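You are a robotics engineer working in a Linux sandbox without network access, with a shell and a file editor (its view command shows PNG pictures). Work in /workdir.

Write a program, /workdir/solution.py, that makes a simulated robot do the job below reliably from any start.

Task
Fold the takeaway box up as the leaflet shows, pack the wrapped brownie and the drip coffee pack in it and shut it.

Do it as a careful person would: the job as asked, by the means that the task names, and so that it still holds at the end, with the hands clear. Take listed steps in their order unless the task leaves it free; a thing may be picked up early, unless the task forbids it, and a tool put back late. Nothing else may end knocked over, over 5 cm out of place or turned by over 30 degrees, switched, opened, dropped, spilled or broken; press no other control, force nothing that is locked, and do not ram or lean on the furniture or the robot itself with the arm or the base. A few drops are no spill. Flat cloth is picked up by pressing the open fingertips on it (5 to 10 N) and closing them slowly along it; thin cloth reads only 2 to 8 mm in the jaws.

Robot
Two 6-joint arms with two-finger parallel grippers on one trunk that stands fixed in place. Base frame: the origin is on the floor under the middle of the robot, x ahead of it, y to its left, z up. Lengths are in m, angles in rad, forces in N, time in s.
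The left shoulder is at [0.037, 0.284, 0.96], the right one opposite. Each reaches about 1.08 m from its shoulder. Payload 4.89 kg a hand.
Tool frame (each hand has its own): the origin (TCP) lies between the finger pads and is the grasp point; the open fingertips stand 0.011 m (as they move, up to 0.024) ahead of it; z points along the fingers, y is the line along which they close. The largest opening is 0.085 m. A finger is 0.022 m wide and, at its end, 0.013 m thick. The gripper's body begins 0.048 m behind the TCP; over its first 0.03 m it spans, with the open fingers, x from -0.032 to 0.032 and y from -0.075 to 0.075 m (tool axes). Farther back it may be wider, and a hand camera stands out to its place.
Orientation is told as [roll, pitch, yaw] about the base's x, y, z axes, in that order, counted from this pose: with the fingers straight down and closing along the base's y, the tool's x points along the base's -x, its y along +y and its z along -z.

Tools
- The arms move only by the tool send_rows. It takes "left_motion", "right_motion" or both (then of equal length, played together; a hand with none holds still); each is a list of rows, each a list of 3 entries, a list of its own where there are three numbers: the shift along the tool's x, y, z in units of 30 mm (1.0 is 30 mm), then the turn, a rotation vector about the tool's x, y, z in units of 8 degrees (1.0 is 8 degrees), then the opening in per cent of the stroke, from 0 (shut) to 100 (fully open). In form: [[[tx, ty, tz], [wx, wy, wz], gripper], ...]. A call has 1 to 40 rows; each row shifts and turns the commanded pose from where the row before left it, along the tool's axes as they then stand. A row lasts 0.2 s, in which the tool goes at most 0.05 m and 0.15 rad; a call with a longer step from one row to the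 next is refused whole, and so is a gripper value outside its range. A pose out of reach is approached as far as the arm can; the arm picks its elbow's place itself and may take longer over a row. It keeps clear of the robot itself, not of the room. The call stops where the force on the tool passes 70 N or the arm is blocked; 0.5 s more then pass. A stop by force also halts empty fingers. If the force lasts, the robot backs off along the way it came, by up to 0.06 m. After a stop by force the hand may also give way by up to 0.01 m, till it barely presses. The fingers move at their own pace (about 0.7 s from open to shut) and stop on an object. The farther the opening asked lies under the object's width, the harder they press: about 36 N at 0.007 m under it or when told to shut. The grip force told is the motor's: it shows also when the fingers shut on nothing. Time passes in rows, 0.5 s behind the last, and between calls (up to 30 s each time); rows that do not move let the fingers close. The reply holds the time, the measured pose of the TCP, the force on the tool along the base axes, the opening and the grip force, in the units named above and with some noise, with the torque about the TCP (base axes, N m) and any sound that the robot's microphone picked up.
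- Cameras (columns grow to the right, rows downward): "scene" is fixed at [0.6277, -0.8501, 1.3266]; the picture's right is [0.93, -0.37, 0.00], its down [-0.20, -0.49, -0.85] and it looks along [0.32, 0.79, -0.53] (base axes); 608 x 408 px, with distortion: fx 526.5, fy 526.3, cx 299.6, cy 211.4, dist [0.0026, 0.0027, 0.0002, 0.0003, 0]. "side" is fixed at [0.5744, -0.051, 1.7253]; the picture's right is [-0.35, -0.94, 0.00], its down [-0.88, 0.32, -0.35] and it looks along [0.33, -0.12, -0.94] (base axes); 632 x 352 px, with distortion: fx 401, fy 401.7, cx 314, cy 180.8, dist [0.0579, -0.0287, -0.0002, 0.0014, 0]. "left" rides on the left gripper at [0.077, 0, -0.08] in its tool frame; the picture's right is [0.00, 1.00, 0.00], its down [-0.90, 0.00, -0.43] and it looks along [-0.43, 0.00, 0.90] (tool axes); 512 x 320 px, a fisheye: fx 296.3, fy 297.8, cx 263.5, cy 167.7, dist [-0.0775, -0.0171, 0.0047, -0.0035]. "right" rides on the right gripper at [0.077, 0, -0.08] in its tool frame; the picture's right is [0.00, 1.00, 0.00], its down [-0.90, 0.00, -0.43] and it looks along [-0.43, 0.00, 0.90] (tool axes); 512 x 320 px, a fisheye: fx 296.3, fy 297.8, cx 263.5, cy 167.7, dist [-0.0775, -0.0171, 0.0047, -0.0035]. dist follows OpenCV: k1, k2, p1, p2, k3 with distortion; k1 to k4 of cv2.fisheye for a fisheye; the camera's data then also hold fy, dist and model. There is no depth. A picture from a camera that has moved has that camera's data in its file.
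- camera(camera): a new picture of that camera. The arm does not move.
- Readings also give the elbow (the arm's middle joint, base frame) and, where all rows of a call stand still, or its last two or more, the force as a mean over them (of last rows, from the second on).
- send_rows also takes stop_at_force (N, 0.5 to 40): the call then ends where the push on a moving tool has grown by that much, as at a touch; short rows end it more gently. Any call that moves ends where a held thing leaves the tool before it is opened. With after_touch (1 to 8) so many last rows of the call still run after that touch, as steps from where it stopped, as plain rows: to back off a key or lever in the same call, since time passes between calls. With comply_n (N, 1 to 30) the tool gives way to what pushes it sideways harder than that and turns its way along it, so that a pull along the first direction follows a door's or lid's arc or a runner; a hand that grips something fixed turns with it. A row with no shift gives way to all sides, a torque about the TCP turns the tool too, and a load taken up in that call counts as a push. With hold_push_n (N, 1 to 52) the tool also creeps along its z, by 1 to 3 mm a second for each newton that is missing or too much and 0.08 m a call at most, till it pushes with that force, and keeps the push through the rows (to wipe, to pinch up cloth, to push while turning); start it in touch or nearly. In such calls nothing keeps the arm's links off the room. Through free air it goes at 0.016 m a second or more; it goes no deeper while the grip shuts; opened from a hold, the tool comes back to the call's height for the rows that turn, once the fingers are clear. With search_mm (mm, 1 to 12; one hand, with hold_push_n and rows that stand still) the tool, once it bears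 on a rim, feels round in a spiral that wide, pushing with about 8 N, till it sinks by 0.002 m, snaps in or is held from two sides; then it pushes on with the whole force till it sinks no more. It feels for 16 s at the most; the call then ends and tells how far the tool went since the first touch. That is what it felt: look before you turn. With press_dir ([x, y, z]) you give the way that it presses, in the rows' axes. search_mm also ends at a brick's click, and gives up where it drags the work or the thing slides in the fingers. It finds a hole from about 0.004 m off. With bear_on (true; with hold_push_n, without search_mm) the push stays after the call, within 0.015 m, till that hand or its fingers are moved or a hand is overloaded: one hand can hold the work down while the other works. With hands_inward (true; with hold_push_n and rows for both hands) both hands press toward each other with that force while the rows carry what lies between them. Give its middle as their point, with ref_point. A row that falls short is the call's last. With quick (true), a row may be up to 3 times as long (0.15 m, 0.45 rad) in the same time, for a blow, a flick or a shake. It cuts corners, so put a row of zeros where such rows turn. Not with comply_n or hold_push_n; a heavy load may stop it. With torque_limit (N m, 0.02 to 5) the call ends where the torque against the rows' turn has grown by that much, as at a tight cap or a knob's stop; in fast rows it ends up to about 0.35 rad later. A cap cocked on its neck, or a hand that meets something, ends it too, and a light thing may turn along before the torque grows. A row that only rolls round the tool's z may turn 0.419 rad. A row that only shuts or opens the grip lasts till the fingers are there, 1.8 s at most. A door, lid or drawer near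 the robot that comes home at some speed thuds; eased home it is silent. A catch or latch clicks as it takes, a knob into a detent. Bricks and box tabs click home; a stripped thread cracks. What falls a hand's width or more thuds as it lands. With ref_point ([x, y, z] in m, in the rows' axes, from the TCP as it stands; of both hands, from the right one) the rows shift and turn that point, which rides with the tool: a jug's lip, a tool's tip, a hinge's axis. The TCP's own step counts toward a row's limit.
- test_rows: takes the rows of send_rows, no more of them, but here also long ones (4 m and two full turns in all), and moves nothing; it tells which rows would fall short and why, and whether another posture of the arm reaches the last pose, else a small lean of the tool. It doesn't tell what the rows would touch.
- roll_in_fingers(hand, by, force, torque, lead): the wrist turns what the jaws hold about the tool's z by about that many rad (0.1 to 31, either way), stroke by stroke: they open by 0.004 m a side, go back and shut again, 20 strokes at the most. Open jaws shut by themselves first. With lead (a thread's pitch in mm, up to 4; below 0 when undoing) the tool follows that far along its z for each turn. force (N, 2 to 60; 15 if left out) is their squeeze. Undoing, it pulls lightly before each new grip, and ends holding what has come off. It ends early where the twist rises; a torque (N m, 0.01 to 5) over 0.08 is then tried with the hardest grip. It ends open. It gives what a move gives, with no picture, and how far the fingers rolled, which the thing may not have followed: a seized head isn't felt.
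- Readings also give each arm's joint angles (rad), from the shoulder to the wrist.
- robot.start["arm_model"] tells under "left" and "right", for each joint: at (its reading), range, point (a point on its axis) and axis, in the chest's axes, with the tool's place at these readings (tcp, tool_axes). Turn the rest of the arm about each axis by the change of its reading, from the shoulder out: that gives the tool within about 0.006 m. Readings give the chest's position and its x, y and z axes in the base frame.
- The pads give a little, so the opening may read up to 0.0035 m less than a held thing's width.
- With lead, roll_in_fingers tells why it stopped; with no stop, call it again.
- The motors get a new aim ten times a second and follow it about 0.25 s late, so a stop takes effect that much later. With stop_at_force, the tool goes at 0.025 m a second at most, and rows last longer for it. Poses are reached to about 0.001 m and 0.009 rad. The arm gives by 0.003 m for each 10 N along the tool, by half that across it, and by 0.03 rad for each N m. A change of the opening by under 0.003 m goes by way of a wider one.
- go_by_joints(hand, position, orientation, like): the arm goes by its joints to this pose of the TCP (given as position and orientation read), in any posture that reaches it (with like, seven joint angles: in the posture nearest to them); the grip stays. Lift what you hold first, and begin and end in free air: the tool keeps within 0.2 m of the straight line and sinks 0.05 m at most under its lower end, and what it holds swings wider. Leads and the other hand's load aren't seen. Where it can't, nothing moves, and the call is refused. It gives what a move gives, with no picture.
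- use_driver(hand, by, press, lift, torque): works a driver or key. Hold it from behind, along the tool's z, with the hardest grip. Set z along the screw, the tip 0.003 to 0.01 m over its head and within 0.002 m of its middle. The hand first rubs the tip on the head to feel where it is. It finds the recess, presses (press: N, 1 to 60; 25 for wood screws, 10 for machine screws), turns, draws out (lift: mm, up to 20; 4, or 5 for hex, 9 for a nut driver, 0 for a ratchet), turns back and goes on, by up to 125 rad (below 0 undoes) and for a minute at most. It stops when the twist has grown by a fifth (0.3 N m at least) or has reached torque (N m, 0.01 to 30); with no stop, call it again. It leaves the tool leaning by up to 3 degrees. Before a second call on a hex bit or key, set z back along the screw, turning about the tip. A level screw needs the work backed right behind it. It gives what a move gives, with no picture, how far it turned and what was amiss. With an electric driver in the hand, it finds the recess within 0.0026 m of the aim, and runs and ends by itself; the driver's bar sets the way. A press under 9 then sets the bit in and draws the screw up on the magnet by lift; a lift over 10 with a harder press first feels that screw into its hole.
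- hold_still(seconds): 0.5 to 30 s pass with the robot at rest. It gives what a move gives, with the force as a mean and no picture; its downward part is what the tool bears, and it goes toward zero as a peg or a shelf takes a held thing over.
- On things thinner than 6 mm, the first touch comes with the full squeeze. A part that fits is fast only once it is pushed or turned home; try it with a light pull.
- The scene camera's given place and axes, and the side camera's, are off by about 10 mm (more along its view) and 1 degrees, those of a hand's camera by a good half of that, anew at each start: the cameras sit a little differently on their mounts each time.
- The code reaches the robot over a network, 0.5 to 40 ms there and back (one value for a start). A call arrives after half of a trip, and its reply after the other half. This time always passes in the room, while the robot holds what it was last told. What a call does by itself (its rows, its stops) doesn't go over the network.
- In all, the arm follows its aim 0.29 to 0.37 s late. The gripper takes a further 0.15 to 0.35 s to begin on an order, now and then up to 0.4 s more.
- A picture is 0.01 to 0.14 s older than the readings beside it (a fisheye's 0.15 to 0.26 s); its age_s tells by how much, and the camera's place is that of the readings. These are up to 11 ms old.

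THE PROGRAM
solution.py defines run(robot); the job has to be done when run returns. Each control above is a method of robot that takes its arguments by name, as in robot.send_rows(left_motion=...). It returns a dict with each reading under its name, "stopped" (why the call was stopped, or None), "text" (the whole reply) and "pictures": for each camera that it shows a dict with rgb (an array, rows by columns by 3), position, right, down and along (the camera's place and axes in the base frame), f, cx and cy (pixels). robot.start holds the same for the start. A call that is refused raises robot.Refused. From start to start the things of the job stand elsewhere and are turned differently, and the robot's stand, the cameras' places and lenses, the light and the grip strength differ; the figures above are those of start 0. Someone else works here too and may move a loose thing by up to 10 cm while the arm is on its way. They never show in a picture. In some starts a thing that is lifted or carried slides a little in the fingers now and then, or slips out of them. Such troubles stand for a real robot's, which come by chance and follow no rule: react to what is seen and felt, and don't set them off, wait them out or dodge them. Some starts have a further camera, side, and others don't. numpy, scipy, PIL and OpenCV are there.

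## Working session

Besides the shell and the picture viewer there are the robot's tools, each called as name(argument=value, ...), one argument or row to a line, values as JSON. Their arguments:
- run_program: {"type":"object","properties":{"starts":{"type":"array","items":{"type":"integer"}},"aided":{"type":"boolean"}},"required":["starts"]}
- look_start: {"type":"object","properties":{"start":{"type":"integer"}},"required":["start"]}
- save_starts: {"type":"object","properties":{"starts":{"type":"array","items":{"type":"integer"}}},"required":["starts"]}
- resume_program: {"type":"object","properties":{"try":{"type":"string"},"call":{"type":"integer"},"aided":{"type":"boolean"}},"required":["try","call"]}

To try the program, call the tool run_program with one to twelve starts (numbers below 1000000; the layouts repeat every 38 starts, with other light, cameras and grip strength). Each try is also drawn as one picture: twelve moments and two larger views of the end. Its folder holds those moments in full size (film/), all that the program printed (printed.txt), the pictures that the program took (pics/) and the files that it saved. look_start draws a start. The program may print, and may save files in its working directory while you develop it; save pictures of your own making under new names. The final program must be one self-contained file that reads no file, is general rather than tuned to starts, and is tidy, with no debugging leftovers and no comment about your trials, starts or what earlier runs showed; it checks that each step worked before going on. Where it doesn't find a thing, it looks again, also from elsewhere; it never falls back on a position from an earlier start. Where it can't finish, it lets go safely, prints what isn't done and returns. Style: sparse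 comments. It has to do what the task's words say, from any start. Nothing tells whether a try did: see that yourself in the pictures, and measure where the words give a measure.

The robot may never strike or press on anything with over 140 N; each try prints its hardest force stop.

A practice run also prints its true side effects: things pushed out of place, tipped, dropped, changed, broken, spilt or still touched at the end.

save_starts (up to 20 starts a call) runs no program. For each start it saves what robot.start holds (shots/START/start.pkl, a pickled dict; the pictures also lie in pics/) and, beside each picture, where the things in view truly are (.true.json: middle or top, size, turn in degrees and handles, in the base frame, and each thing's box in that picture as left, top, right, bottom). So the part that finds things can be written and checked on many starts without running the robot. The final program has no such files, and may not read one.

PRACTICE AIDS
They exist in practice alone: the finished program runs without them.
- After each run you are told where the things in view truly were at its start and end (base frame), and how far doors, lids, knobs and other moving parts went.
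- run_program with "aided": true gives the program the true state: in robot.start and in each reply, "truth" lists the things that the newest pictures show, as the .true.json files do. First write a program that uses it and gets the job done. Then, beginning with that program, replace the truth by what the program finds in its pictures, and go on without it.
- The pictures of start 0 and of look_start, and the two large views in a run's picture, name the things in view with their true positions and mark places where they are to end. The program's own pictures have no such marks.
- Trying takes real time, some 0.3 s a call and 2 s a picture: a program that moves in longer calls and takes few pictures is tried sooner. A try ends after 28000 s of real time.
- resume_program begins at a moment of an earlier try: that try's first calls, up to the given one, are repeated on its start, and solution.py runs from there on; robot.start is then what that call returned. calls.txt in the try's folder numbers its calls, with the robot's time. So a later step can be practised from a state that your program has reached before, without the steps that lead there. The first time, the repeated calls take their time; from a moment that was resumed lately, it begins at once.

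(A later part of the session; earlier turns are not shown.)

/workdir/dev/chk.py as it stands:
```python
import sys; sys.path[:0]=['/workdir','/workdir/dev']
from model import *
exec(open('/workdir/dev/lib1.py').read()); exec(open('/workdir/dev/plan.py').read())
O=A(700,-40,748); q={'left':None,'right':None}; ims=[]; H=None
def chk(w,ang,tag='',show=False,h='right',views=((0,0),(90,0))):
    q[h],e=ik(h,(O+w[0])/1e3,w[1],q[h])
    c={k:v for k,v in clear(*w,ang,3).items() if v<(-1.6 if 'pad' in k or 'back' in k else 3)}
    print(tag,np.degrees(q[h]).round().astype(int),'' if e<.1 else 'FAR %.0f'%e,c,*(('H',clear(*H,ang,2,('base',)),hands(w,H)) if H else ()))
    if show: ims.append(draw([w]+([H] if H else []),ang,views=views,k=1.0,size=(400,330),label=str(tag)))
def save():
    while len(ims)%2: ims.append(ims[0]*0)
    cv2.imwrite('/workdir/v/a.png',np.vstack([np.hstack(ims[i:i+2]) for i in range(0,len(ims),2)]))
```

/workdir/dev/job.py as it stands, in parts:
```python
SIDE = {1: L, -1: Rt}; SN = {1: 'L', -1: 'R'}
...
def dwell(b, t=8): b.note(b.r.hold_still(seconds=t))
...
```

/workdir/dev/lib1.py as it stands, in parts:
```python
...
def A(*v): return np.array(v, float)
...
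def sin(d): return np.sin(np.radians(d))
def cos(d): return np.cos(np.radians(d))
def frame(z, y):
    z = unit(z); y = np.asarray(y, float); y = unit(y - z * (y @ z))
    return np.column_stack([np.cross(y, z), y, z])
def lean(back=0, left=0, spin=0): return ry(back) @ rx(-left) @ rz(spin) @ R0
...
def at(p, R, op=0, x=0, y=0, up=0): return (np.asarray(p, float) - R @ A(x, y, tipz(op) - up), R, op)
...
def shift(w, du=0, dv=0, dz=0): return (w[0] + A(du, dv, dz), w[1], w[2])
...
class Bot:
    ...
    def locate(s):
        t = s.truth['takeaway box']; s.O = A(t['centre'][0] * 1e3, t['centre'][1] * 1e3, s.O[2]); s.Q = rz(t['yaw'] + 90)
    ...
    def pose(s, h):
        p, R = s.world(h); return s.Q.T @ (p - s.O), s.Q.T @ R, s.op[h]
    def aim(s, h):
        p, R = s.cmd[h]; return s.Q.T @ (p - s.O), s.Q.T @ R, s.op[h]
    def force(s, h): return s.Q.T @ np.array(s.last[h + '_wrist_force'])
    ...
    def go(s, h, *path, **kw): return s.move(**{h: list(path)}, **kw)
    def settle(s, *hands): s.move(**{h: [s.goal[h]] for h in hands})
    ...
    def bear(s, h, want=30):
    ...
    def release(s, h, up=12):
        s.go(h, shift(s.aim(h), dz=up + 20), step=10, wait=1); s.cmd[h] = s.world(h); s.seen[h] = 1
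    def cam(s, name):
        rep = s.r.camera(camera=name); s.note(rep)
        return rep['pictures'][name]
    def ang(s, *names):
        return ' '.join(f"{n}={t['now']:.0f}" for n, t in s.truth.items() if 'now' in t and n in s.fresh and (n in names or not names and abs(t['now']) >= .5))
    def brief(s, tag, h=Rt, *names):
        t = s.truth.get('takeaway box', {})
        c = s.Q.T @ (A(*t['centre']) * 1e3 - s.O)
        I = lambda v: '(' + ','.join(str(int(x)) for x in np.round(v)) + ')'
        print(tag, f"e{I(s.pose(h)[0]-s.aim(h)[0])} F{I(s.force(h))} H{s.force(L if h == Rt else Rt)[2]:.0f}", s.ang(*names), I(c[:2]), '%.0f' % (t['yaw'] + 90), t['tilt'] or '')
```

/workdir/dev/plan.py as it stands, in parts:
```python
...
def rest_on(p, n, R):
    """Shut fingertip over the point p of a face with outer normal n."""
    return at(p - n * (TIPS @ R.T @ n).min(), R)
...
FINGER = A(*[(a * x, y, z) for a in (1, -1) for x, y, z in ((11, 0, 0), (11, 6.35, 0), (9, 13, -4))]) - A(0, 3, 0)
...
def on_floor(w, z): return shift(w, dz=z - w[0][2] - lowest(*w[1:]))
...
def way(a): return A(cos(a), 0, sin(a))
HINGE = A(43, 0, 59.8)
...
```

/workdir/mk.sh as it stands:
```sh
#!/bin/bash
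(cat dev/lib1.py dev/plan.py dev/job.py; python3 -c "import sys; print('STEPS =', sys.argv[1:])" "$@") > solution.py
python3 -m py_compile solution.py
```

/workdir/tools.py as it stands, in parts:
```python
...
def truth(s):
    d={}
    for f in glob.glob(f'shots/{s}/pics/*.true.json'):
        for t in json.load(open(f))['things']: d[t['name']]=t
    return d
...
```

```bash
cd /workdir; cat >> dev/plan.py <<'EOF'
def wall_press(s): return at((0, 89.5 * s, 61.3), lean(0, 25 * s, -90 * s), 0, x=-2.7)
def flap_push(s, a, f, op, reach=30):
    R = lean(0, 0, -90 * s); m = way(a + f - 90); k = -np.sign(R[0, 1])
    p = HINGE + 84.5 * way(a) + reach * way(a + f) + 1.5 * m + 5 * s * V
    if op == 0: return rest_on(p, m, R)
    return at(p - m * ((FINGER * A(1, k, 1)) @ R.T @ m).min(), R, op, y=k * (op / 2 + 3))
def lid_push(s, a, op, reach):
    R = lean(0, 0, -90 * s); k = np.sign(R[0, 1])
    return at(HINGE + reach * way(a) + 1.5 * way(a - 90) + 5 * s * V, R, op, y=k * op / 2)
def item_grip(c, e, length, tilt, op, flip=1):
    R = frame(e * sin(tilt) - Z * cos(tilt), flip * np.cross(Z, e))
    return on_floor(at(c - e * (length / 2 - 22), R, 47), 2)[:2] + (op,)
def item_place(s, op, flip=1, z=43): return at((0, 14 * s, z), frame(-Z, flip * np.cross(Z, -s * V)), 47)[:2] + (op,)
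EOF
cat > /tmp/c.py <<'EOF'
exec(open('/workdir/dev/chk.py').read())
base=dict(F=91,B=91,lid=-54,eFL=90,eFR=90,eBL=90,eBR=90,oL=90,oR=90,tL=84,tR=84,iL=96,iR=96,flap=56,wL=90,wR=90)
chk(item_place(-1,54),base,'place',True,'right')
s=1; H=wall_press(-1); chk(H,base,'press',False,'right')
for a,f,op in ((37,45,0),(37,56,0),(70,60,0),(110,66,0),(85,58,56),(110,80,56),(125,100,56),(135,112,56),(143,114,56),(150,113,56),(157,108,56)):
    p=flap_push(s,a,f,op); chk(p,{**base,'lid':a-91,'flap':f},(a,f,p[0].round()),a in(135,157),'left')
for a in (157,170,180):
    p=lid_push(s,a,85,32); chk(p,{**base,'lid':a-91,'flap':np.interp(a,(157,180),(103,90))},(a,p[0].round()),a==180,'left')
save()
EOF
python3 /tmp/c.py | cut -c1-250
```

```text
place [ 19  44  79 123  90 -71]  {'lid:fol-': -0.3}
press [  4  36  94 132  65 -86]  {} H {'oR:pad+': 0.5, 'oR:pad-': 0.5, 'tR:pad+': 0.5, 'tR:pad-': 0.5} (-24.0, 'palm')
(37, 45, array([129.,   5., 162.])) [ 22  68  18  86  90 -68]  {'flap:back-': -2.7} H {'oR:pad+': 0.5, 'oR:pad-': 0.5, 'tR:pad+': 0.5, 'tR:pad-': 0.5} (89.6, 'side')
(37, 56, array([123.,   5., 165.])) [ 22  66  22  87  90 -68]  {} H {'oR:pad+': 0.5, 'oR:pad-': 0.5, 'tR:pad+': 0.5, 'tR:pad-': 0.5} (86.3, 'side')
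(70, 60, array([ 59.,   5., 192.])) [ 24  52  44  96  90 -66]  {} H {'oR:pad+': 0.5, 'oR:pad-': 0.5, 'tR:pad+': 0.5, 'tR:pad-': 0.5} (72.4, 'side')
(110, 66, array([-16.,   5., 167.])) [ 26  42  65 107  90 -64]  {} H {'oR:pad+': 0.5, 'oR:pad-': 0.5, 'tR:pad+': 0.5, 'tR:pad-': 0.5} (56.5, 'side')
(85, 58, array([ 60.,   5., 185.])) [ 24  52  45  97  90 -66]  {} H {'oR:pad+': 0.5, 'oR:pad-': 0.5, 'tR:pad+': 0.5, 'tR:pad-': 0.5} (67.7, 'side')
(110, 80, array([ 15.,   5., 155.])) [ 25  47  59 106  90 -65]  {} H {'oR:pad+': 0.5, 'oR:pad-': 0.5, 'tR:pad+': 0.5, 'tR:pad-': 0.5} (51.4, 'side')
(125, 100, array([  2.,   5., 130.])) [ 26  46  64 110  90 -64]  {} H {'oR:pad+': 0.5, 'oR:pad-': 0.5, 'tR:pad+': 0.5, 'tR:pad-': 0.5} (40.5, 'side')
(135, 112, array([ -1.,   5., 113.])) [ 26  47  65 112  90 -64]  {} H {'oR:pad+': 0.5, 'oR:pad-': 0.5, 'tR:pad+': 0.5, 'tR:pad-': 0.5} (33.5, 'side')
(143, 114, array([ -5.,   5., 102.])) [ 26  47  67 114  90 -64]  {} H {'oR:pad+': 0.5, 'oR:pad-': 0.5, 'tR:pad+': 0.5, 'tR:pad-': 0.5} (30.4, 'side')
(150, 113, array([-7.,  5., 92.])) [ 26  47  68 115  90 -64]  {} H {'oR:pad+': 0.5, 'oR:pad-': 0.5, 'tR:pad+': 0.5, 'tR:pad-': 0.5} (30.3, 'side')
(157, 108, array([-11.,   5.,  83.])) [ 26  48  69 116  90 -64]  {'lid:pad+': -4.1, 'lid:back+': -1.7} H {'oR:pad+': 0.5, 'oR:pad-': 0.5, 'tR:pad+': 0.5, 'tR:pad-': 0.5} (30.3, 'side')
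(157, array([-28.,   5.,  85.])) [ 27  46  72 118  90 -63]  {} H {'oR:pad+': 0.5, 'oR:pad-': 0.5, 'tR:pad+': 0.5, 'tR:pad-': 0.5} (30.3, 'side')
(170, array([-31.,   5.,  78.])) [ 27  46  73 119  90 -63]  {} H {'oR:pad+': 0.5, 'oR:pad-': 0.5, 'tR:pad+': 0.5, 'tR:pad-': 0.5} (30.3, 'side')
(180, array([-32.,   5.,  72.])) [ 27  46  73 119  90 -63]  {} H {'oR:pad+': 0.5, 'oR:pad-': 0.5, 'tR:pad+': 0.5, 'tR:pad-': 0.5} (30.5, 'side')
```

View /workdir/v/a.png

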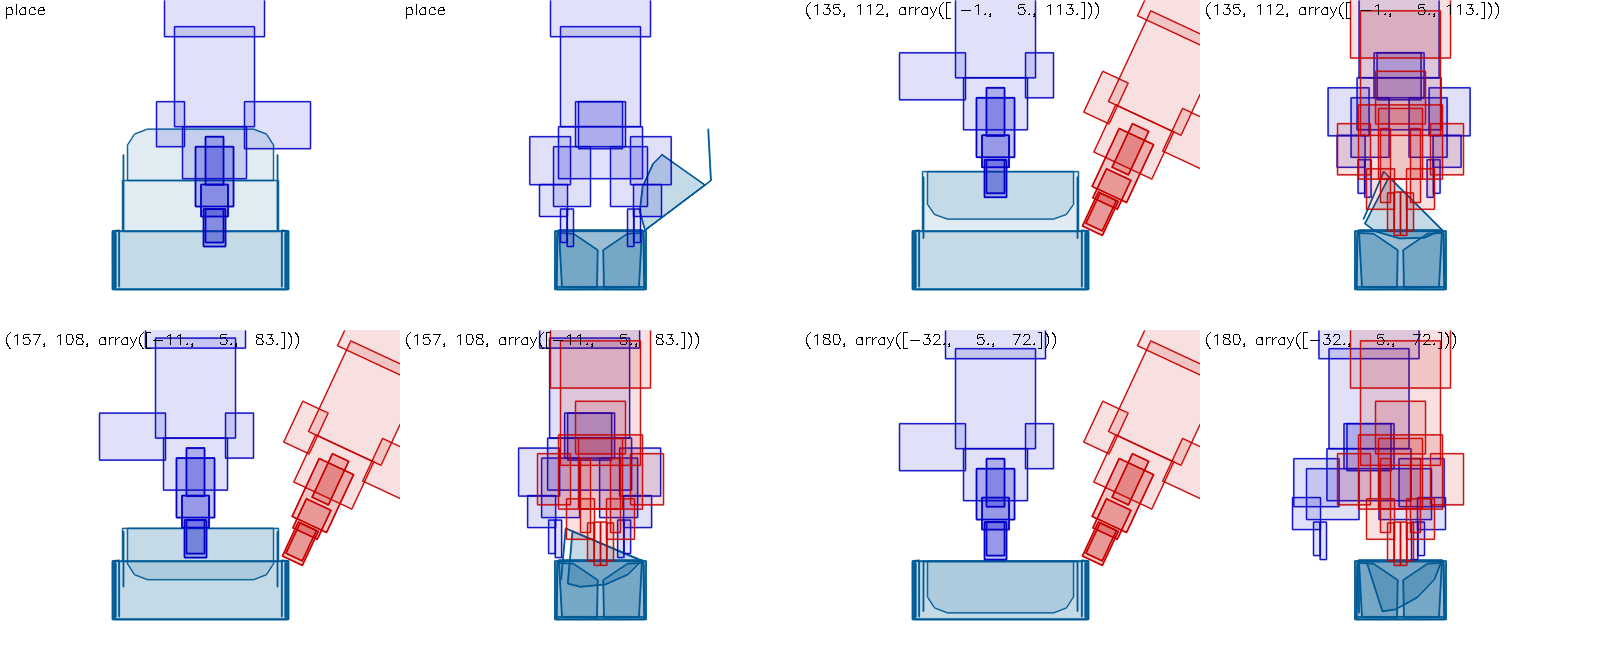

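```bash
cd /workdir; cat >> dev/plan.py <<'EOF'
def flap_push(s, a, f, op, reach=30):
    R = lean(0, 0 if op else 25 * s, -90 * s); m = way(a + f - 90); k = -np.sign(R[0, 1])
    p = HINGE + 84.5 * way(a) + reach * way(a + f) + 1.5 * m + 5 * s * V
    if op == 0: return rest_on(p, m, R)
    return at(p - m * ((FINGER * A(1, k, 1)) @ R.T @ m).min(), R, op, y=k * (op / 2 + 3))
def item_grip(c, e, length, tilt, op, flip=1):
    R = frame(e * sin(tilt) - Z * cos(tilt), flip * np.cross(Z, e))
    return on_floor(at(c - e * (length / 2 - 22), R, 47), 2)[:2] + (op,)
EOF
cat >> dev/job.py <<'EOF'
def item(b, n):
    t = b.truth[n]; c = b.Q.T @ (A(*t['centre']) * 1e3 - b.O); e = b.Q.T @ A(cos(t['yaw']), sin(t['yaw']), 0); return c, e, t
def show(b):
    for n in ('drip coffee pack', 'wrapped brownie'):
        c, e, t = item(b, n); print('  ', n[:7], c.round(), round(np.degrees(np.arctan2(e[1], e[0]))), t['tilt'], n in b.fresh)
def pack(b, s, n, tilt):
    h = SIDE[s]; b.cam('side'); b.locate(); c, e, t = item(b, n); length, width = t['size'][0] * 1e3, t['size'][1] * 1e3
    if e @ (c - b.Q.T @ (A(60, 420 * s, 0) - b.O)) < 0: e = -e
    G = lambda op: item_grip(c, e, length, tilt, op, 1)
    p = b.aim(h)
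    b.go(h, shift(p, dz=max(0, 200 - p[0][2])), shift(G(75), dz=170), shift(G(75), dz=30)); b.settle(h)
    b.go(h, G(75), step=6, stop_at_force=5); b.go(h, G(width - 5), wait=5); print('grip', b.last[h + '_opening'], b.last[h + '_grasp_force'])
    b.carrying = True; P = lambda op, z=43: item_place(s, op, 1, z)
    b.go(h, shift(G(width - 5), dz=60), shift(G(width - 5), dz=130), shift(P(width - 5, 150), dv=110 * s), P(width - 5, 140), P(width - 5, 75), step=25); b.settle(h); b.cam(h); show(b)
    b.go(h, P(width - 5, 38), step=4, stop_at_force=2.5); b.brief(f'down {b.pose(h)[0][2] - 21.3:.1f}', h, 'lid'); show(b)
    b.carrying = False; w = b.aim(h); b.go(h, (w[0], w[1], width + 7), wait=5); b.brief('open', h, 'lid'); show(b)
    b.go(h, shift(b.aim(h), dz=30), step=6); b.go(h, shift(b.aim(h), dz=90)); b.cam(h); b.brief('out', h, 'lid'); show(b)
    b.go(h, shift(b.aim(h), dv=180 * s))
def shut(b, s):
    h, g = SIDE[s], SIDE[-s]; N = ('lid', 'flap', 'wL', 'wR'); b.cam('side'); b.locate()
    w = wall_press(-s); b.go(g, shift(w, dv=-50 * s, dz=80), shift(w, dz=8)); b.settle(g); b.bear(g, 30); b.brief('held', g, *N); b.locate()
    P = lambda a, f, op: flap_push(s, a, f, op)
    w = shift(P(30, 50, 0), du=6)
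    b.go(h, shift(w, dv=120 * s, dz=40), shift(w, dv=20 * s, dz=40), w)
    b.go(h, *[P(a, f, 0) for a, f in ((37, 56), (50, 58), (65, 60), (80, 62), (95, 64), (110, 66))], step=10); dwell(b, 4); b.brief('110', h, *N)
    b.go(h, P(95, 60, 0), P(80, 56, 0), shift(P(75, 56, 0), dz=12)); b.go(h, shift(P(75, 56, 56), dz=12), wait=3); b.cam('scene'); b.brief('rest', h, *N)
    for seg in (((82, 58), (96, 68), (110, 80)), ((118, 90), (125, 100)), ((135, 112),), ((143, 114),), ((150, 113),), ((155, 109),)):
        b.go(h, *[P(a, f, 56) for a, f in seg], step=6); b.brief(str(seg[-1]), h, *N)
    b.go(h, lid_push(s, 161, 85, 32), step=3, wait=2); b.brief('open', h, *N)
    for a in (168, 174, 180, 186, 192):
        b.go(h, lid_push(s, a, 85, 32), step=3); b.brief(str(a), h, *N)
    dwell(b); b.go(h, shift(b.aim(h), dz=20), step=4); b.brief('up', h, *N); b.go(h, shift(b.aim(h), dz=60), shift(b.aim(h), dv=150 * s, dz=100))
    b.release(g); b.go(g, shift(b.aim(g), dv=-80 * s, dz=60)); b.cam('scene'); b.brief('end', h, *N); dwell(b, 10); b.brief('end', h, *N); show(b)
EOF
./mk.sh 'pack(b,-1,"drip coffee pack",28)' 'pack(b,1,"wrapped brownie",18)' 'shut(b,1)'; tail -4 runs/056_start2/calls.txt
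```

```text
252 544.4 s send_rows
253 545.6 s send_rows
254 545.7 s camera
255 545.7 s camera
```

resume_program(
  try="056_start2",
  call=255,
  aided=true,
)

```text
start 2: the program ran to its end; ended at 659 s after 60 calls; force stops 0; side effects: none; picture: runs/057_start2/film.png
truly, at the start (base frame, m): takeaway box middle [0.75, -0.04, 0.749], turned -90.0 degrees; wrapped brownie middle [0.855, 0.251, 0.756], turned 109.0 degrees; takeaway box inside top [0.754, -0.04, 0.751], turned -90.0 degrees; drip coffee pack middle [0.904, -0.25, 0.756], turned -167.0 degrees; takeaway box left inner wall middle [0.75, 0.141, 0.749], turned to -0.0 degrees (shut 90.0, open 0.0); takeaway box left wall top middle [0.75, 0.11, 0.749], turned to -0.0 degrees (shut 90.0, open 0.0); takeaway box left front ear middle [0.679, 0.064, 0.749], turned to -0.0 degrees (shut 90.0, open 0.0); takeaway box right inner wall middle [0.75, -0.221, 0.749], turned to -0.0 degrees (shut 90.0, open 0.0); takeaway box left outer wall middle [0.75, 0.078, 0.749], turned to 0.0 degrees (shut 90.0, open 0.0); takeaway box right front ear middle [0.679, -0.144, 0.749], turned to -0.0 degrees (shut 90.0, open 0.0); takeaway box right wall top middle [0.75, -0.19, 0.749], turned to -0.0 degrees (shut 90.0, open 0.0); takeaway box right outer wall middle [0.75, -0.158, 0.749], turned to 0.0 degrees (shut 90.0, open 0.0); takeaway box left back ear middle [0.821, 0.064, 0.749], turned to 0.0 degrees (shut 90.0, open 0.0); takeaway box right back ear middle [0.821, -0.144, 0.749], turned to 0.0 degrees (shut 90.0, open 0.0); takeaway box front wall middle [0.677, -0.04, 0.749], turned to 0.0 degrees (shut 90.0, open 0.0); takeaway box left lid wing middle [0.894, 0.058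, 0.749], turned to 0.0 degrees (shut 90.0, open 0.0)
truly, at the end (base frame, m): takeaway box middle [0.705, -0.255, 0.749], turned -84.0 degrees; wrapped brownie middle [0.714, -0.1, 0.756], turned -97.0 degrees; takeaway box inside top [0.709, -0.255, 0.751], turned -84.0 degrees; drip coffee pack middle [0.886, -0.233, 0.756], turned -176.0 degrees; takeaway box right wall top middle [0.714, -0.34, 0.808], turned to 82.1 degrees (shut 90.0, open 0.0); takeaway box right lid wing middle [0.779, -0.325, 0.849], turned to 92.0 degrees (shut 90.0, open 0.0); takeaway box left wall top middle [0.697, -0.171, 0.808], turned to 85.4 degrees (shut 90.0, open 0.0); takeaway box left lid wing middle [0.763, -0.173, 0.849], turned to 93.4 degrees (shut 90.0, open 0.0); takeaway box right outer wall middle [0.714, -0.344, 0.779], turned to 89.6 degrees (shut 90.0, open 0.0); takeaway box right inner wall middle [0.714, -0.336, 0.78], turned to 97.1 degrees (shut 90.0, open 0.0); takeaway box right front ear middle [0.689, -0.343, 0.777], turned to 89.7 degrees (shut 90.0, open 0.0); takeaway box right back ear middle [0.739, -0.337, 0.777], turned to 89.6 degrees (shut 90.0, open 0.0); takeaway box left front ear middle [0.671, -0.173, 0.777], turned to 89.3 degrees (shut 90.0, open 0.0); takeaway box left outer wall middle [0.696, -0.167, 0.779], turned to 89.5 degrees (shut 90.0, open 0.0); takeaway box lid middle [0.784, -0.247, 0.833], turned to -53.3 degrees (shut 90.0, open 0.0); takeaway box tuck flap middle [0.816, -0.244, 0.883], turned to 56.4 degrees (shut 90.0, open 0.0)
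truly, parts that move: takeaway box left inner wall turns from 90 (shut) to 0 (open) degrees: -0 at the start, -0 to 95.9 on the way, 93.8 at the end; takeaway box left wall top turns from 90 (shut) to 0 (open) degrees: -0 at the start, -0 to 85.7 on the way, 85.4 at the end; takeaway box left front ear turns from 90 (shut) to 0 (open) degrees: -0 at the start, -0 to 89.3 on the way, 89.3 at the end; takeaway box right inner wall turns from 90 (shut) to 0 (open) degrees: -0 at the start, -0 to 101.1 on the way, 97.1 at the end; takeaway box left outer wall turns from 90 (shut) to 0 (open) degrees: 0 at the start, 0 to 90.4 on the way, 89.5 at the end; takeaway box right front ear turns from 90 (shut) to 0 (open) degrees: -0 at the start, -0 to 90.1 on the way, 89.7 at the end; takeaway box right wall top turns from 90 (shut) to 0 (open) degrees: -0 at the start, -0 to 82.1 on the way, 82.1 at the end; takeaway box right outer wall turns from 90 (shut) to 0 (open) degrees: 0 at the start, 0 to 90.4 on the way, 89.6 at the end
apped [  9. 122.   8.] -99 180 True
-- shut(b,1) 594.4
held e(0,0,0) F(1,-2,28) H-0 wR=92 flap=56 lid=-53 (0,1) 6 
SHORT left hand out of reach, approached as far as the arm can: row 8 (row 8: joint 3 at its end (1 is at the shoulder); short by 0.011 m and 0.0 rad)
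SHORT left hand out of reach, approached as far as the arm can: row 2 (row 2: joint 3 at its end (1 is at the shoulder); short by 0.01 m and 0.0 rad)
110 e(0,0,0) F(-1,0,0) H29 wL=93 wR=92 flap=56 lid=-53 (0,0) 6 
SHORT left hand out of reach, approached as far as the arm can: row 2 (row 2: joint 3 at its end (1 is at the shoulder); short by 0.008 m and 0.105 rad)
rest e(0,0,0) F(0,0,-1) H28 wL=93 wR=92 flap=56 lid=-53 (0,0) 6 
SHORT left hand out of reach, approached as far as the arm can: row 1 (row 1: joint 3 at its end (1 is at the shoulder); short by 0.005 m and 0.087 rad)
(110, 80) e(0,0,0) F(0,1,0) H29 wL=93 wR=92 flap=56 lid=-53 (0,0) 6 
SHORT left hand out of reach, approached as far as the arm can: row 3 (row 3: joint 3 at its end (1 is at the shoulder); short by 0.005 m and 0.035 rad)
(125, 100) e(0,0,0) F(0,0,-1) H31 wL=93 wR=92 flap=56 lid=-53 (0,0) 6 
SHORT left hand out of reach, approached as far as the arm can: row 6 (row 6: joint 3 at its end (1 is at the shoulder); short by 0.006 m and 0.017 rad)
(135, 112) e(0,0,0) F(0,0,0) H31 wL=93 wR=92 flap=56 lid=-53 (0,0) 6 
SHORT left hand out of reach, approached as far as the arm can: row 5 (row 5: joint 3 at its end (1 is at the shoulder); short by 0.005 m and 0.017 rad)
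(143, 114) e(0,0,0) F(0,-1,-1) H32 wL=93 wR=92 flap=56 lid=-53 (0,0) 6 
SHORT left hand out of reach, approached as far as the arm can: row 6 (row 6: joint 3 at its end (1 is at the shoulder); short by 0.005 m and 0.017 rad)
(150, 113) e(0,0,0) F(0,-1,1) H30 wL=93 wR=92 flap=56 lid=-53 (0,0) 6 
SHORT left hand out of reach, approached as far as the arm can: row 4 (row 4: joint 3 at its end (1 is at the shoulder); short by 0.006 m and 0.017 rad)
(155, 109) e(0,0,0) F(0,0,0) H31 wL=93 wR=92 lid=-53 (1,0) 6 
open e(0,0,0) F(-1,0,-1) H31 wR=92 (1,0) 6 
168 e(0,0,0) F(0,0,0) H29 wR=92 (1,0) 6 
174 e(0,-1,0) F(0,1,0) H30 wR=92 (1,0) 6 
180 e(0,0,0) F(0,0,0) H30 wR=92 (1,1) 6 
186 e(0,0,0) F(0,0,0) H31 wR=92 (1,1) 6 
192 e(0,0,0) F(0,0,0) H29 wR=92 (1,1) 6 
up e(0,0,0) F(2,0,0) H29 wR=92 (1,1) 6 
end e(0,0,-3) F(-1,1,0) H0 wL=93 wR=92 (-1,3) 6 
end e(0,0,-3) F(0,0,-1) H0 wL=93 wR=92 (-1,3) 6 
   drip co [182.   6.   8.] 178 0 True
   wrapped [ 24. 156.   8.] -103 180 True
```

```bash
cd /workdir; head -24 runs/057_start2/printed.txt | cut -c1-220
```

```text
-- pack(b,-1,"drip coffee pack",28) 548.0
grip 0.0475 2.3
   drip co [ 177. -200.    8.] -178 0 True
   wrapped [164. 284.   8.] 107 0 True
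down 38.0 e(1,-1,0) F(0,0,1) H0 lid=-54 (0,-1) 2 
   drip co [ 177. -200.    8.] -178 0 True
   wrapped [164. 284.   8.] 107 0 True
open e(0,-1,0) F(-1,0,0) H-0 lid=-53 (1,-1) 2 
   drip co [ 177. -200.    8.] -178 0 True
   wrapped [164. 284.   8.] 107 0 True
out e(1,1,-1) F(0,-1,0) H-0 lid=-53 (2,1) 2 
   drip co [ 177. -200.    8.] -178 0 True
   wrapped [164. 284.   8.] 107 0 True
-- pack(b,1,"wrapped brownie",18) 573.0
grip 0.0417 2.1
SHORT left hand out of reach, approached as far as the arm can: row 25 (row 25: the arm would meet the other arm; short by 0.017 m and 0.0 rad)
SHORT left hand out of reach, approached as far as the arm can: row 1 (row 1: the arm would meet the other arm; short by 0.031 m and 0.017 rad)
   drip co [177. -17.   8.] -178 0 True
   wrapped [  1.  63. 141.] 90 23 True
SHORT left hand out of reach, approached as far as the arm can: row 1 (row 1: the arm would meet the other arm; short by 0.004 m and 0.0 rad)
down 147.0 e(0,0,0) F(-2,16,0) H-2 lid=-53 (-4,-32) 6 
   drip co [177. -17.   8.] -178 0 True
   wrapped [  1.  63. 141.] 90 23 True
open e(0,-1,0) F(-3,18,1) H-1 lid=-53 (-4,-37) 6 
```

View /workdir/runs/057_start2/film.png

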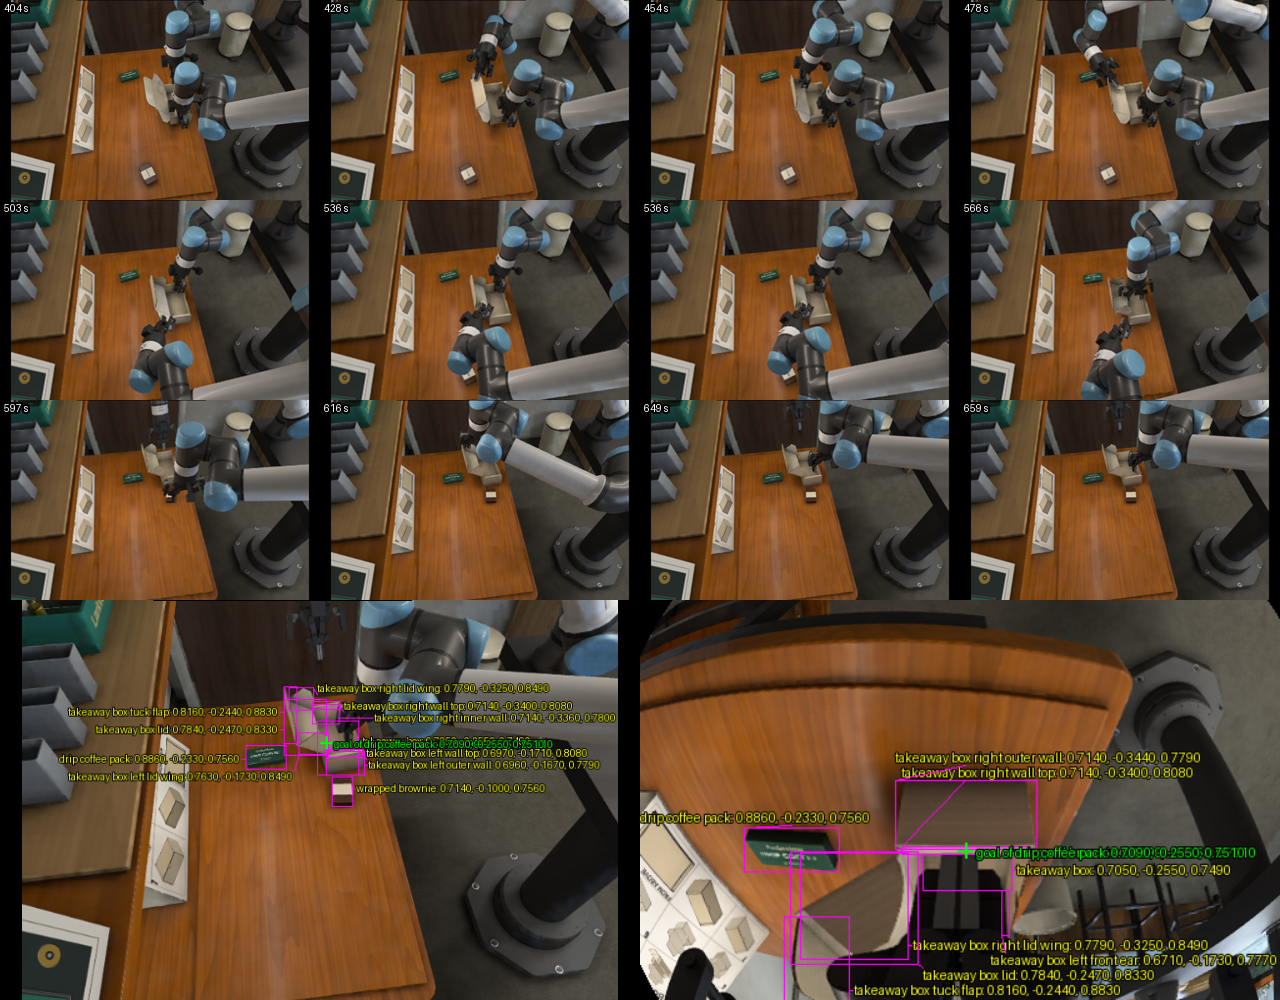

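```bash
cd /workdir; cat >> dev/job.py <<'EOF'
def probe(b, s, n, tilt):
    h = SIDE[s]; b.cam('side'); b.locate(); c, e, t = item(b, n); print(t)
    if e @ (c - b.Q.T @ (A(60, 420 * s, 0) - b.O)) < 0: e = -e
    G = lambda op: item_grip(c, e, t['size'][0] * 1e3, tilt, op, 1)
    p = b.aim(h)
    b.go(h, shift(p, dz=max(0, 200 - p[0][2])), shift(G(75), dz=170), shift(G(75), dz=30)); b.settle(h)
    b.go(h, G(75), step=6, stop_at_force=5)
    for op in (52, 48, 44, 40, 36, 0):
        b.go(h, G(op), wait=5); print(op, b.last[h + '_opening'], b.last[h + '_grasp_force'], b.force(h), item(b, n)[0])
    b.go(h, G(75), wait=5); b.go(h, shift(G(75), dz=150))
def depth(b):
    h = Rt
    for op in (48, 55):
        b.locate(); b.go(h, item_place(-1, op, 1, 170), item_place(-1, op, 1, 70)); b.settle(h); b.cam('scene')
        for z in (55, 50, 45, 40, 35, 30, 25):
            b.go(h, item_place(-1, op, 1, z), step=3); t = b.truth['takeaway box']; print(op, z, b.force(h).round(), b.Q.T @ (A(*t['centre']) * 1e3 - b.O), t['tilt'], b.ang('F', 'B', 'lid'))
            if b.force(h)[2] > 5: break
        b.go(h, (*b.aim(h)[:2], 20), wait=4); b.go(h, item_place(-1, 20, 1, 170))
EOF
./mk.sh 'probe(b,-1,"drip coffee pack",28)' 'probe(b,1,"wrapped brownie",18)' 'depth(b)'
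```

```text
(no output)
```

resume_program(
  try="056_start2",
  call=255,
  aided=true,
)

```text
start 2: the program ran to its end; ended at 636 s after 52 calls; force stops 0; side effects: brownie broken; picture: runs/058_start2/film.png
truly, at the start (base frame, m): takeaway box middle [0.75, -0.04, 0.749], turned -90.0 degrees; wrapped brownie middle [0.855, 0.251, 0.756], turned 109.0 degrees; takeaway box inside top [0.754, -0.04, 0.751], turned -90.0 degrees; drip coffee pack middle [0.904, -0.25, 0.756], turned -167.0 degrees; takeaway box left inner wall middle [0.75, 0.141, 0.749], turned to -0.0 degrees (shut 90.0, open 0.0); takeaway box left wall top middle [0.75, 0.11, 0.749], turned to -0.0 degrees (shut 90.0, open 0.0); takeaway box left front ear middle [0.679, 0.064, 0.749], turned to -0.0 degrees (shut 90.0, open 0.0); takeaway box right inner wall middle [0.75, -0.221, 0.749], turned to -0.0 degrees (shut 90.0, open 0.0); takeaway box left outer wall middle [0.75, 0.078, 0.749], turned to 0.0 degrees (shut 90.0, open 0.0); takeaway box right front ear middle [0.679, -0.144, 0.749], turned to -0.0 degrees (shut 90.0, open 0.0); takeaway box right wall top middle [0.75, -0.19, 0.749], turned to -0.0 degrees (shut 90.0, open 0.0); takeaway box right outer wall middle [0.75, -0.158, 0.749], turned to 0.0 degrees (shut 90.0, open 0.0); takeaway box left back ear middle [0.821, 0.064, 0.749], turned to 0.0 degrees (shut 90.0, open 0.0); takeaway box right back ear middle [0.821, -0.144, 0.749], turned to 0.0 degrees (shut 90.0, open 0.0); takeaway box front wall middle [0.677, -0.04, 0.749], turned to 0.0 degrees (shut 90.0, open 0.0); takeaway box left lid wing middle [0.894, 0.058, 0.749], turned to 0.0 degrees (shut 90.0, open 0.0)
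truly, at the end (base frame, m): takeaway box middle [0.706, -0.04, 0.749], turned -88.0 degrees; wrapped brownie middle [0.857, 0.249, 0.756], turned 109.0 degrees; takeaway box inside top [0.71, -0.04, 0.751], turned -88.0 degrees; drip coffee pack middle [0.873, -0.208, 0.756], turned -164.0 degrees; takeaway box right lid wing middle [0.784, -0.113, 0.846], turned to 92.3 degrees (shut 90.0, open 0.0); takeaway box tuck flap middle [0.829, -0.035, 0.876], turned to 55.6 degrees (shut 90.0, open 0.0); takeaway box lid middle [0.792, -0.037, 0.829], turned to -53.5 degrees (shut 90.0, open 0.0); takeaway box right wall top middle [0.709, -0.126, 0.808], turned to 81.5 degrees (shut 90.0, open 0.0); takeaway box left lid wing middle [0.777, 0.038, 0.846], turned to 93.6 degrees (shut 90.0, open 0.0); takeaway box left wall top middle [0.702, 0.045, 0.808], turned to 85.4 degrees (shut 90.0, open 0.0); takeaway box front wall middle [0.662, -0.042, 0.778], turned to 91.3 degrees (shut 90.0, open 0.0); takeaway box back wall middle [0.752, -0.038, 0.779], turned to 84.4 degrees (shut 90.0, open 0.0); takeaway box right inner wall middle [0.709, -0.122, 0.78], turned to 97.7 degrees (shut 90.0, open 0.0); takeaway box right outer wall middle [0.709, -0.129, 0.779], turned to 89.6 degrees (shut 90.0, open 0.0); takeaway box right back ear middle [0.737, -0.124, 0.779], turned to 89.3 degrees (shut 90.0, open 0.0); takeaway box left inner wall middle [0.702, 0.041, 0.78], turned to 93.8 degrees (shut 90.0, open 0.0)
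truly, parts that move: takeaway box left inner wall turns from 90 (shut) to 0 (open) degrees: -0 at the start, -0 to 93.8 on the way, 93.8 at the end; takeaway box left wall top turns from 90 (shut) to 0 (open) degrees: -0 at the start, -0 to 85.4 on the way, 85.4 at the end; takeaway box left front ear turns from 90 (shut) to 0 (open) degrees: -0 at the start, -0 to -0 on the way, -0 at the end; takeaway box right inner wall turns from 90 (shut) to 0 (open) degrees: -0 at the start, -0 to 97.7 on the way, 97.7 at the end; takeaway box left outer wall turns from 90 (shut) to 0 (open) degrees: 0 at the start, 0 to 89.5 on the way, 89.5 at the end; takeaway box right front ear turns from 90 (shut) to 0 (open) degrees: -0 at the start, -0 to -0 on the way, -0 at the end; takeaway box right wall top turns from 90 (shut) to 0 (open) degrees: -0 at the start, -0 to 81.5 on the way, 81.5 at the end; takeaway box right outer wall turns from 90 (shut) to 0 (open) degrees: 0 at the start, 0 to 89.6 on the way, 89.6 at the end
-- probe(b,-1,"drip coffee pack",28) 548.0
{'name': 'drip coffee pack', 'centre': [0.905, -0.25, 0.756], 'size': [0.095, 0.048, 0.016], 'yaw': -167.0, 'tilt': 0, 'foot_top_z': [0.748, 0.764]}
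52 0.0543 4.5 [ 1.2  3.2 17. ] [ 174.9 -179.2    8. ]
48 0.0511 6.0 [-0.4  5.9 18.3] [ 174.9 -179.2    8. ]
44 0.0442 5.5 [-1.   5.8 18. ] [ 176.6 -187.3    8. ]
40 0.044 6.2 [-2.3  6.3 18.3] [ 177.6 -187.3    8. ]
   (false loss) stopped in row 6 (right hand): the
36 0.0408 1.1 [0.2 2.1 5.8] [ 174.  -203.2    8. ]
0 0.03 19.3 [-0.6  0.6  6.1] [ 173.9 -206.2    8. ]
-- probe(b,1,"wrapped brownie",18) 578.2
{'name': 'wrapped brownie', 'centre': [0.856, 0.251, 0.756], 'size': [0.075, 0.046, 0.017], 'yaw': 109.0, 'tilt': 0, 'foot_top_z': [0.748, 0.765]}
52 0.0529 0.0 [-0.2  0.1  0.2] [164.1 285.4   8. ]
48 0.0489 0.1 [-0.7  0.5 -0.6] [164.1 285.4   8. ]
44 0.0431 1.2 [-0.2 -0.6  0. ] [165.  284.4   8. ]
40 0.0397 4.3 [0.3 1.8 2.8] [165.  284.4   8. ]
   (false loss) stopped in row 6 (left hand): the 
36 0.0367 1.2 [-0.  -0.2  0.2] [165.  283.4   8. ]
0 0.02 29.3 [ 0.7 -0.3  3.5] [165.  283.4   8. ]
-- depth(b) 602.8
48 55 [-0.  0. -0.] [0. 0. 1.] 0 lid=-54 B=91 F=91
48 50 [ 1. -0.  0.] [0. 0. 1.] 0 lid=-54 B=91 F=91
48 45 [-1.  0.  0.] [0. 0. 1.] 0 lid=-54 B=91 F=91
48 40 [-1. -1.  0.] [0. 0. 1.] 0 lid=-54 B=91 F=91
48 35 [-0. -0. -1.] [0. 0. 2.] 1 lid=-54 B=91 F=91
48 30 [1. 0. 2.] [0. 0. 4.] 3 lid=-58 B=91 F=91
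48 25 [ 1. -1.  4.] [-1.  1.  5.] 4 lid=-66 B=91 F=91
   (false loss) stopped in row 3 (right hand): the
55 55 [ 0. -1. -0.] [0. 0. 1.] 0 lid=-54 B=91 F=91
55 50 [-0. -1. -1.] [0. 0. 1.] 0 lid=-54 B=91 F=91
55 45 [-0. -0.  0.] [0. 0. 1.] 0 lid=-54 B=91 F=91
55 40 [-0.  1.  4.] [0. 0. 1.] 0 lid=-54 B=91 F=91
55 35 [-1.  0.  0.] [-1.   0.1  2. ] 0 lid=-53 B=88 F=91
55 30 [1. 0. 3.] [-1.   0.1  2. ] 0 lid=-58 B=88 F=91
55 25 [1. 1. 4.] [-1.   0.1  2. ] 0 lid=-67 B=88 F=91
   (false loss) stopped in row 2 (right hand): the
```

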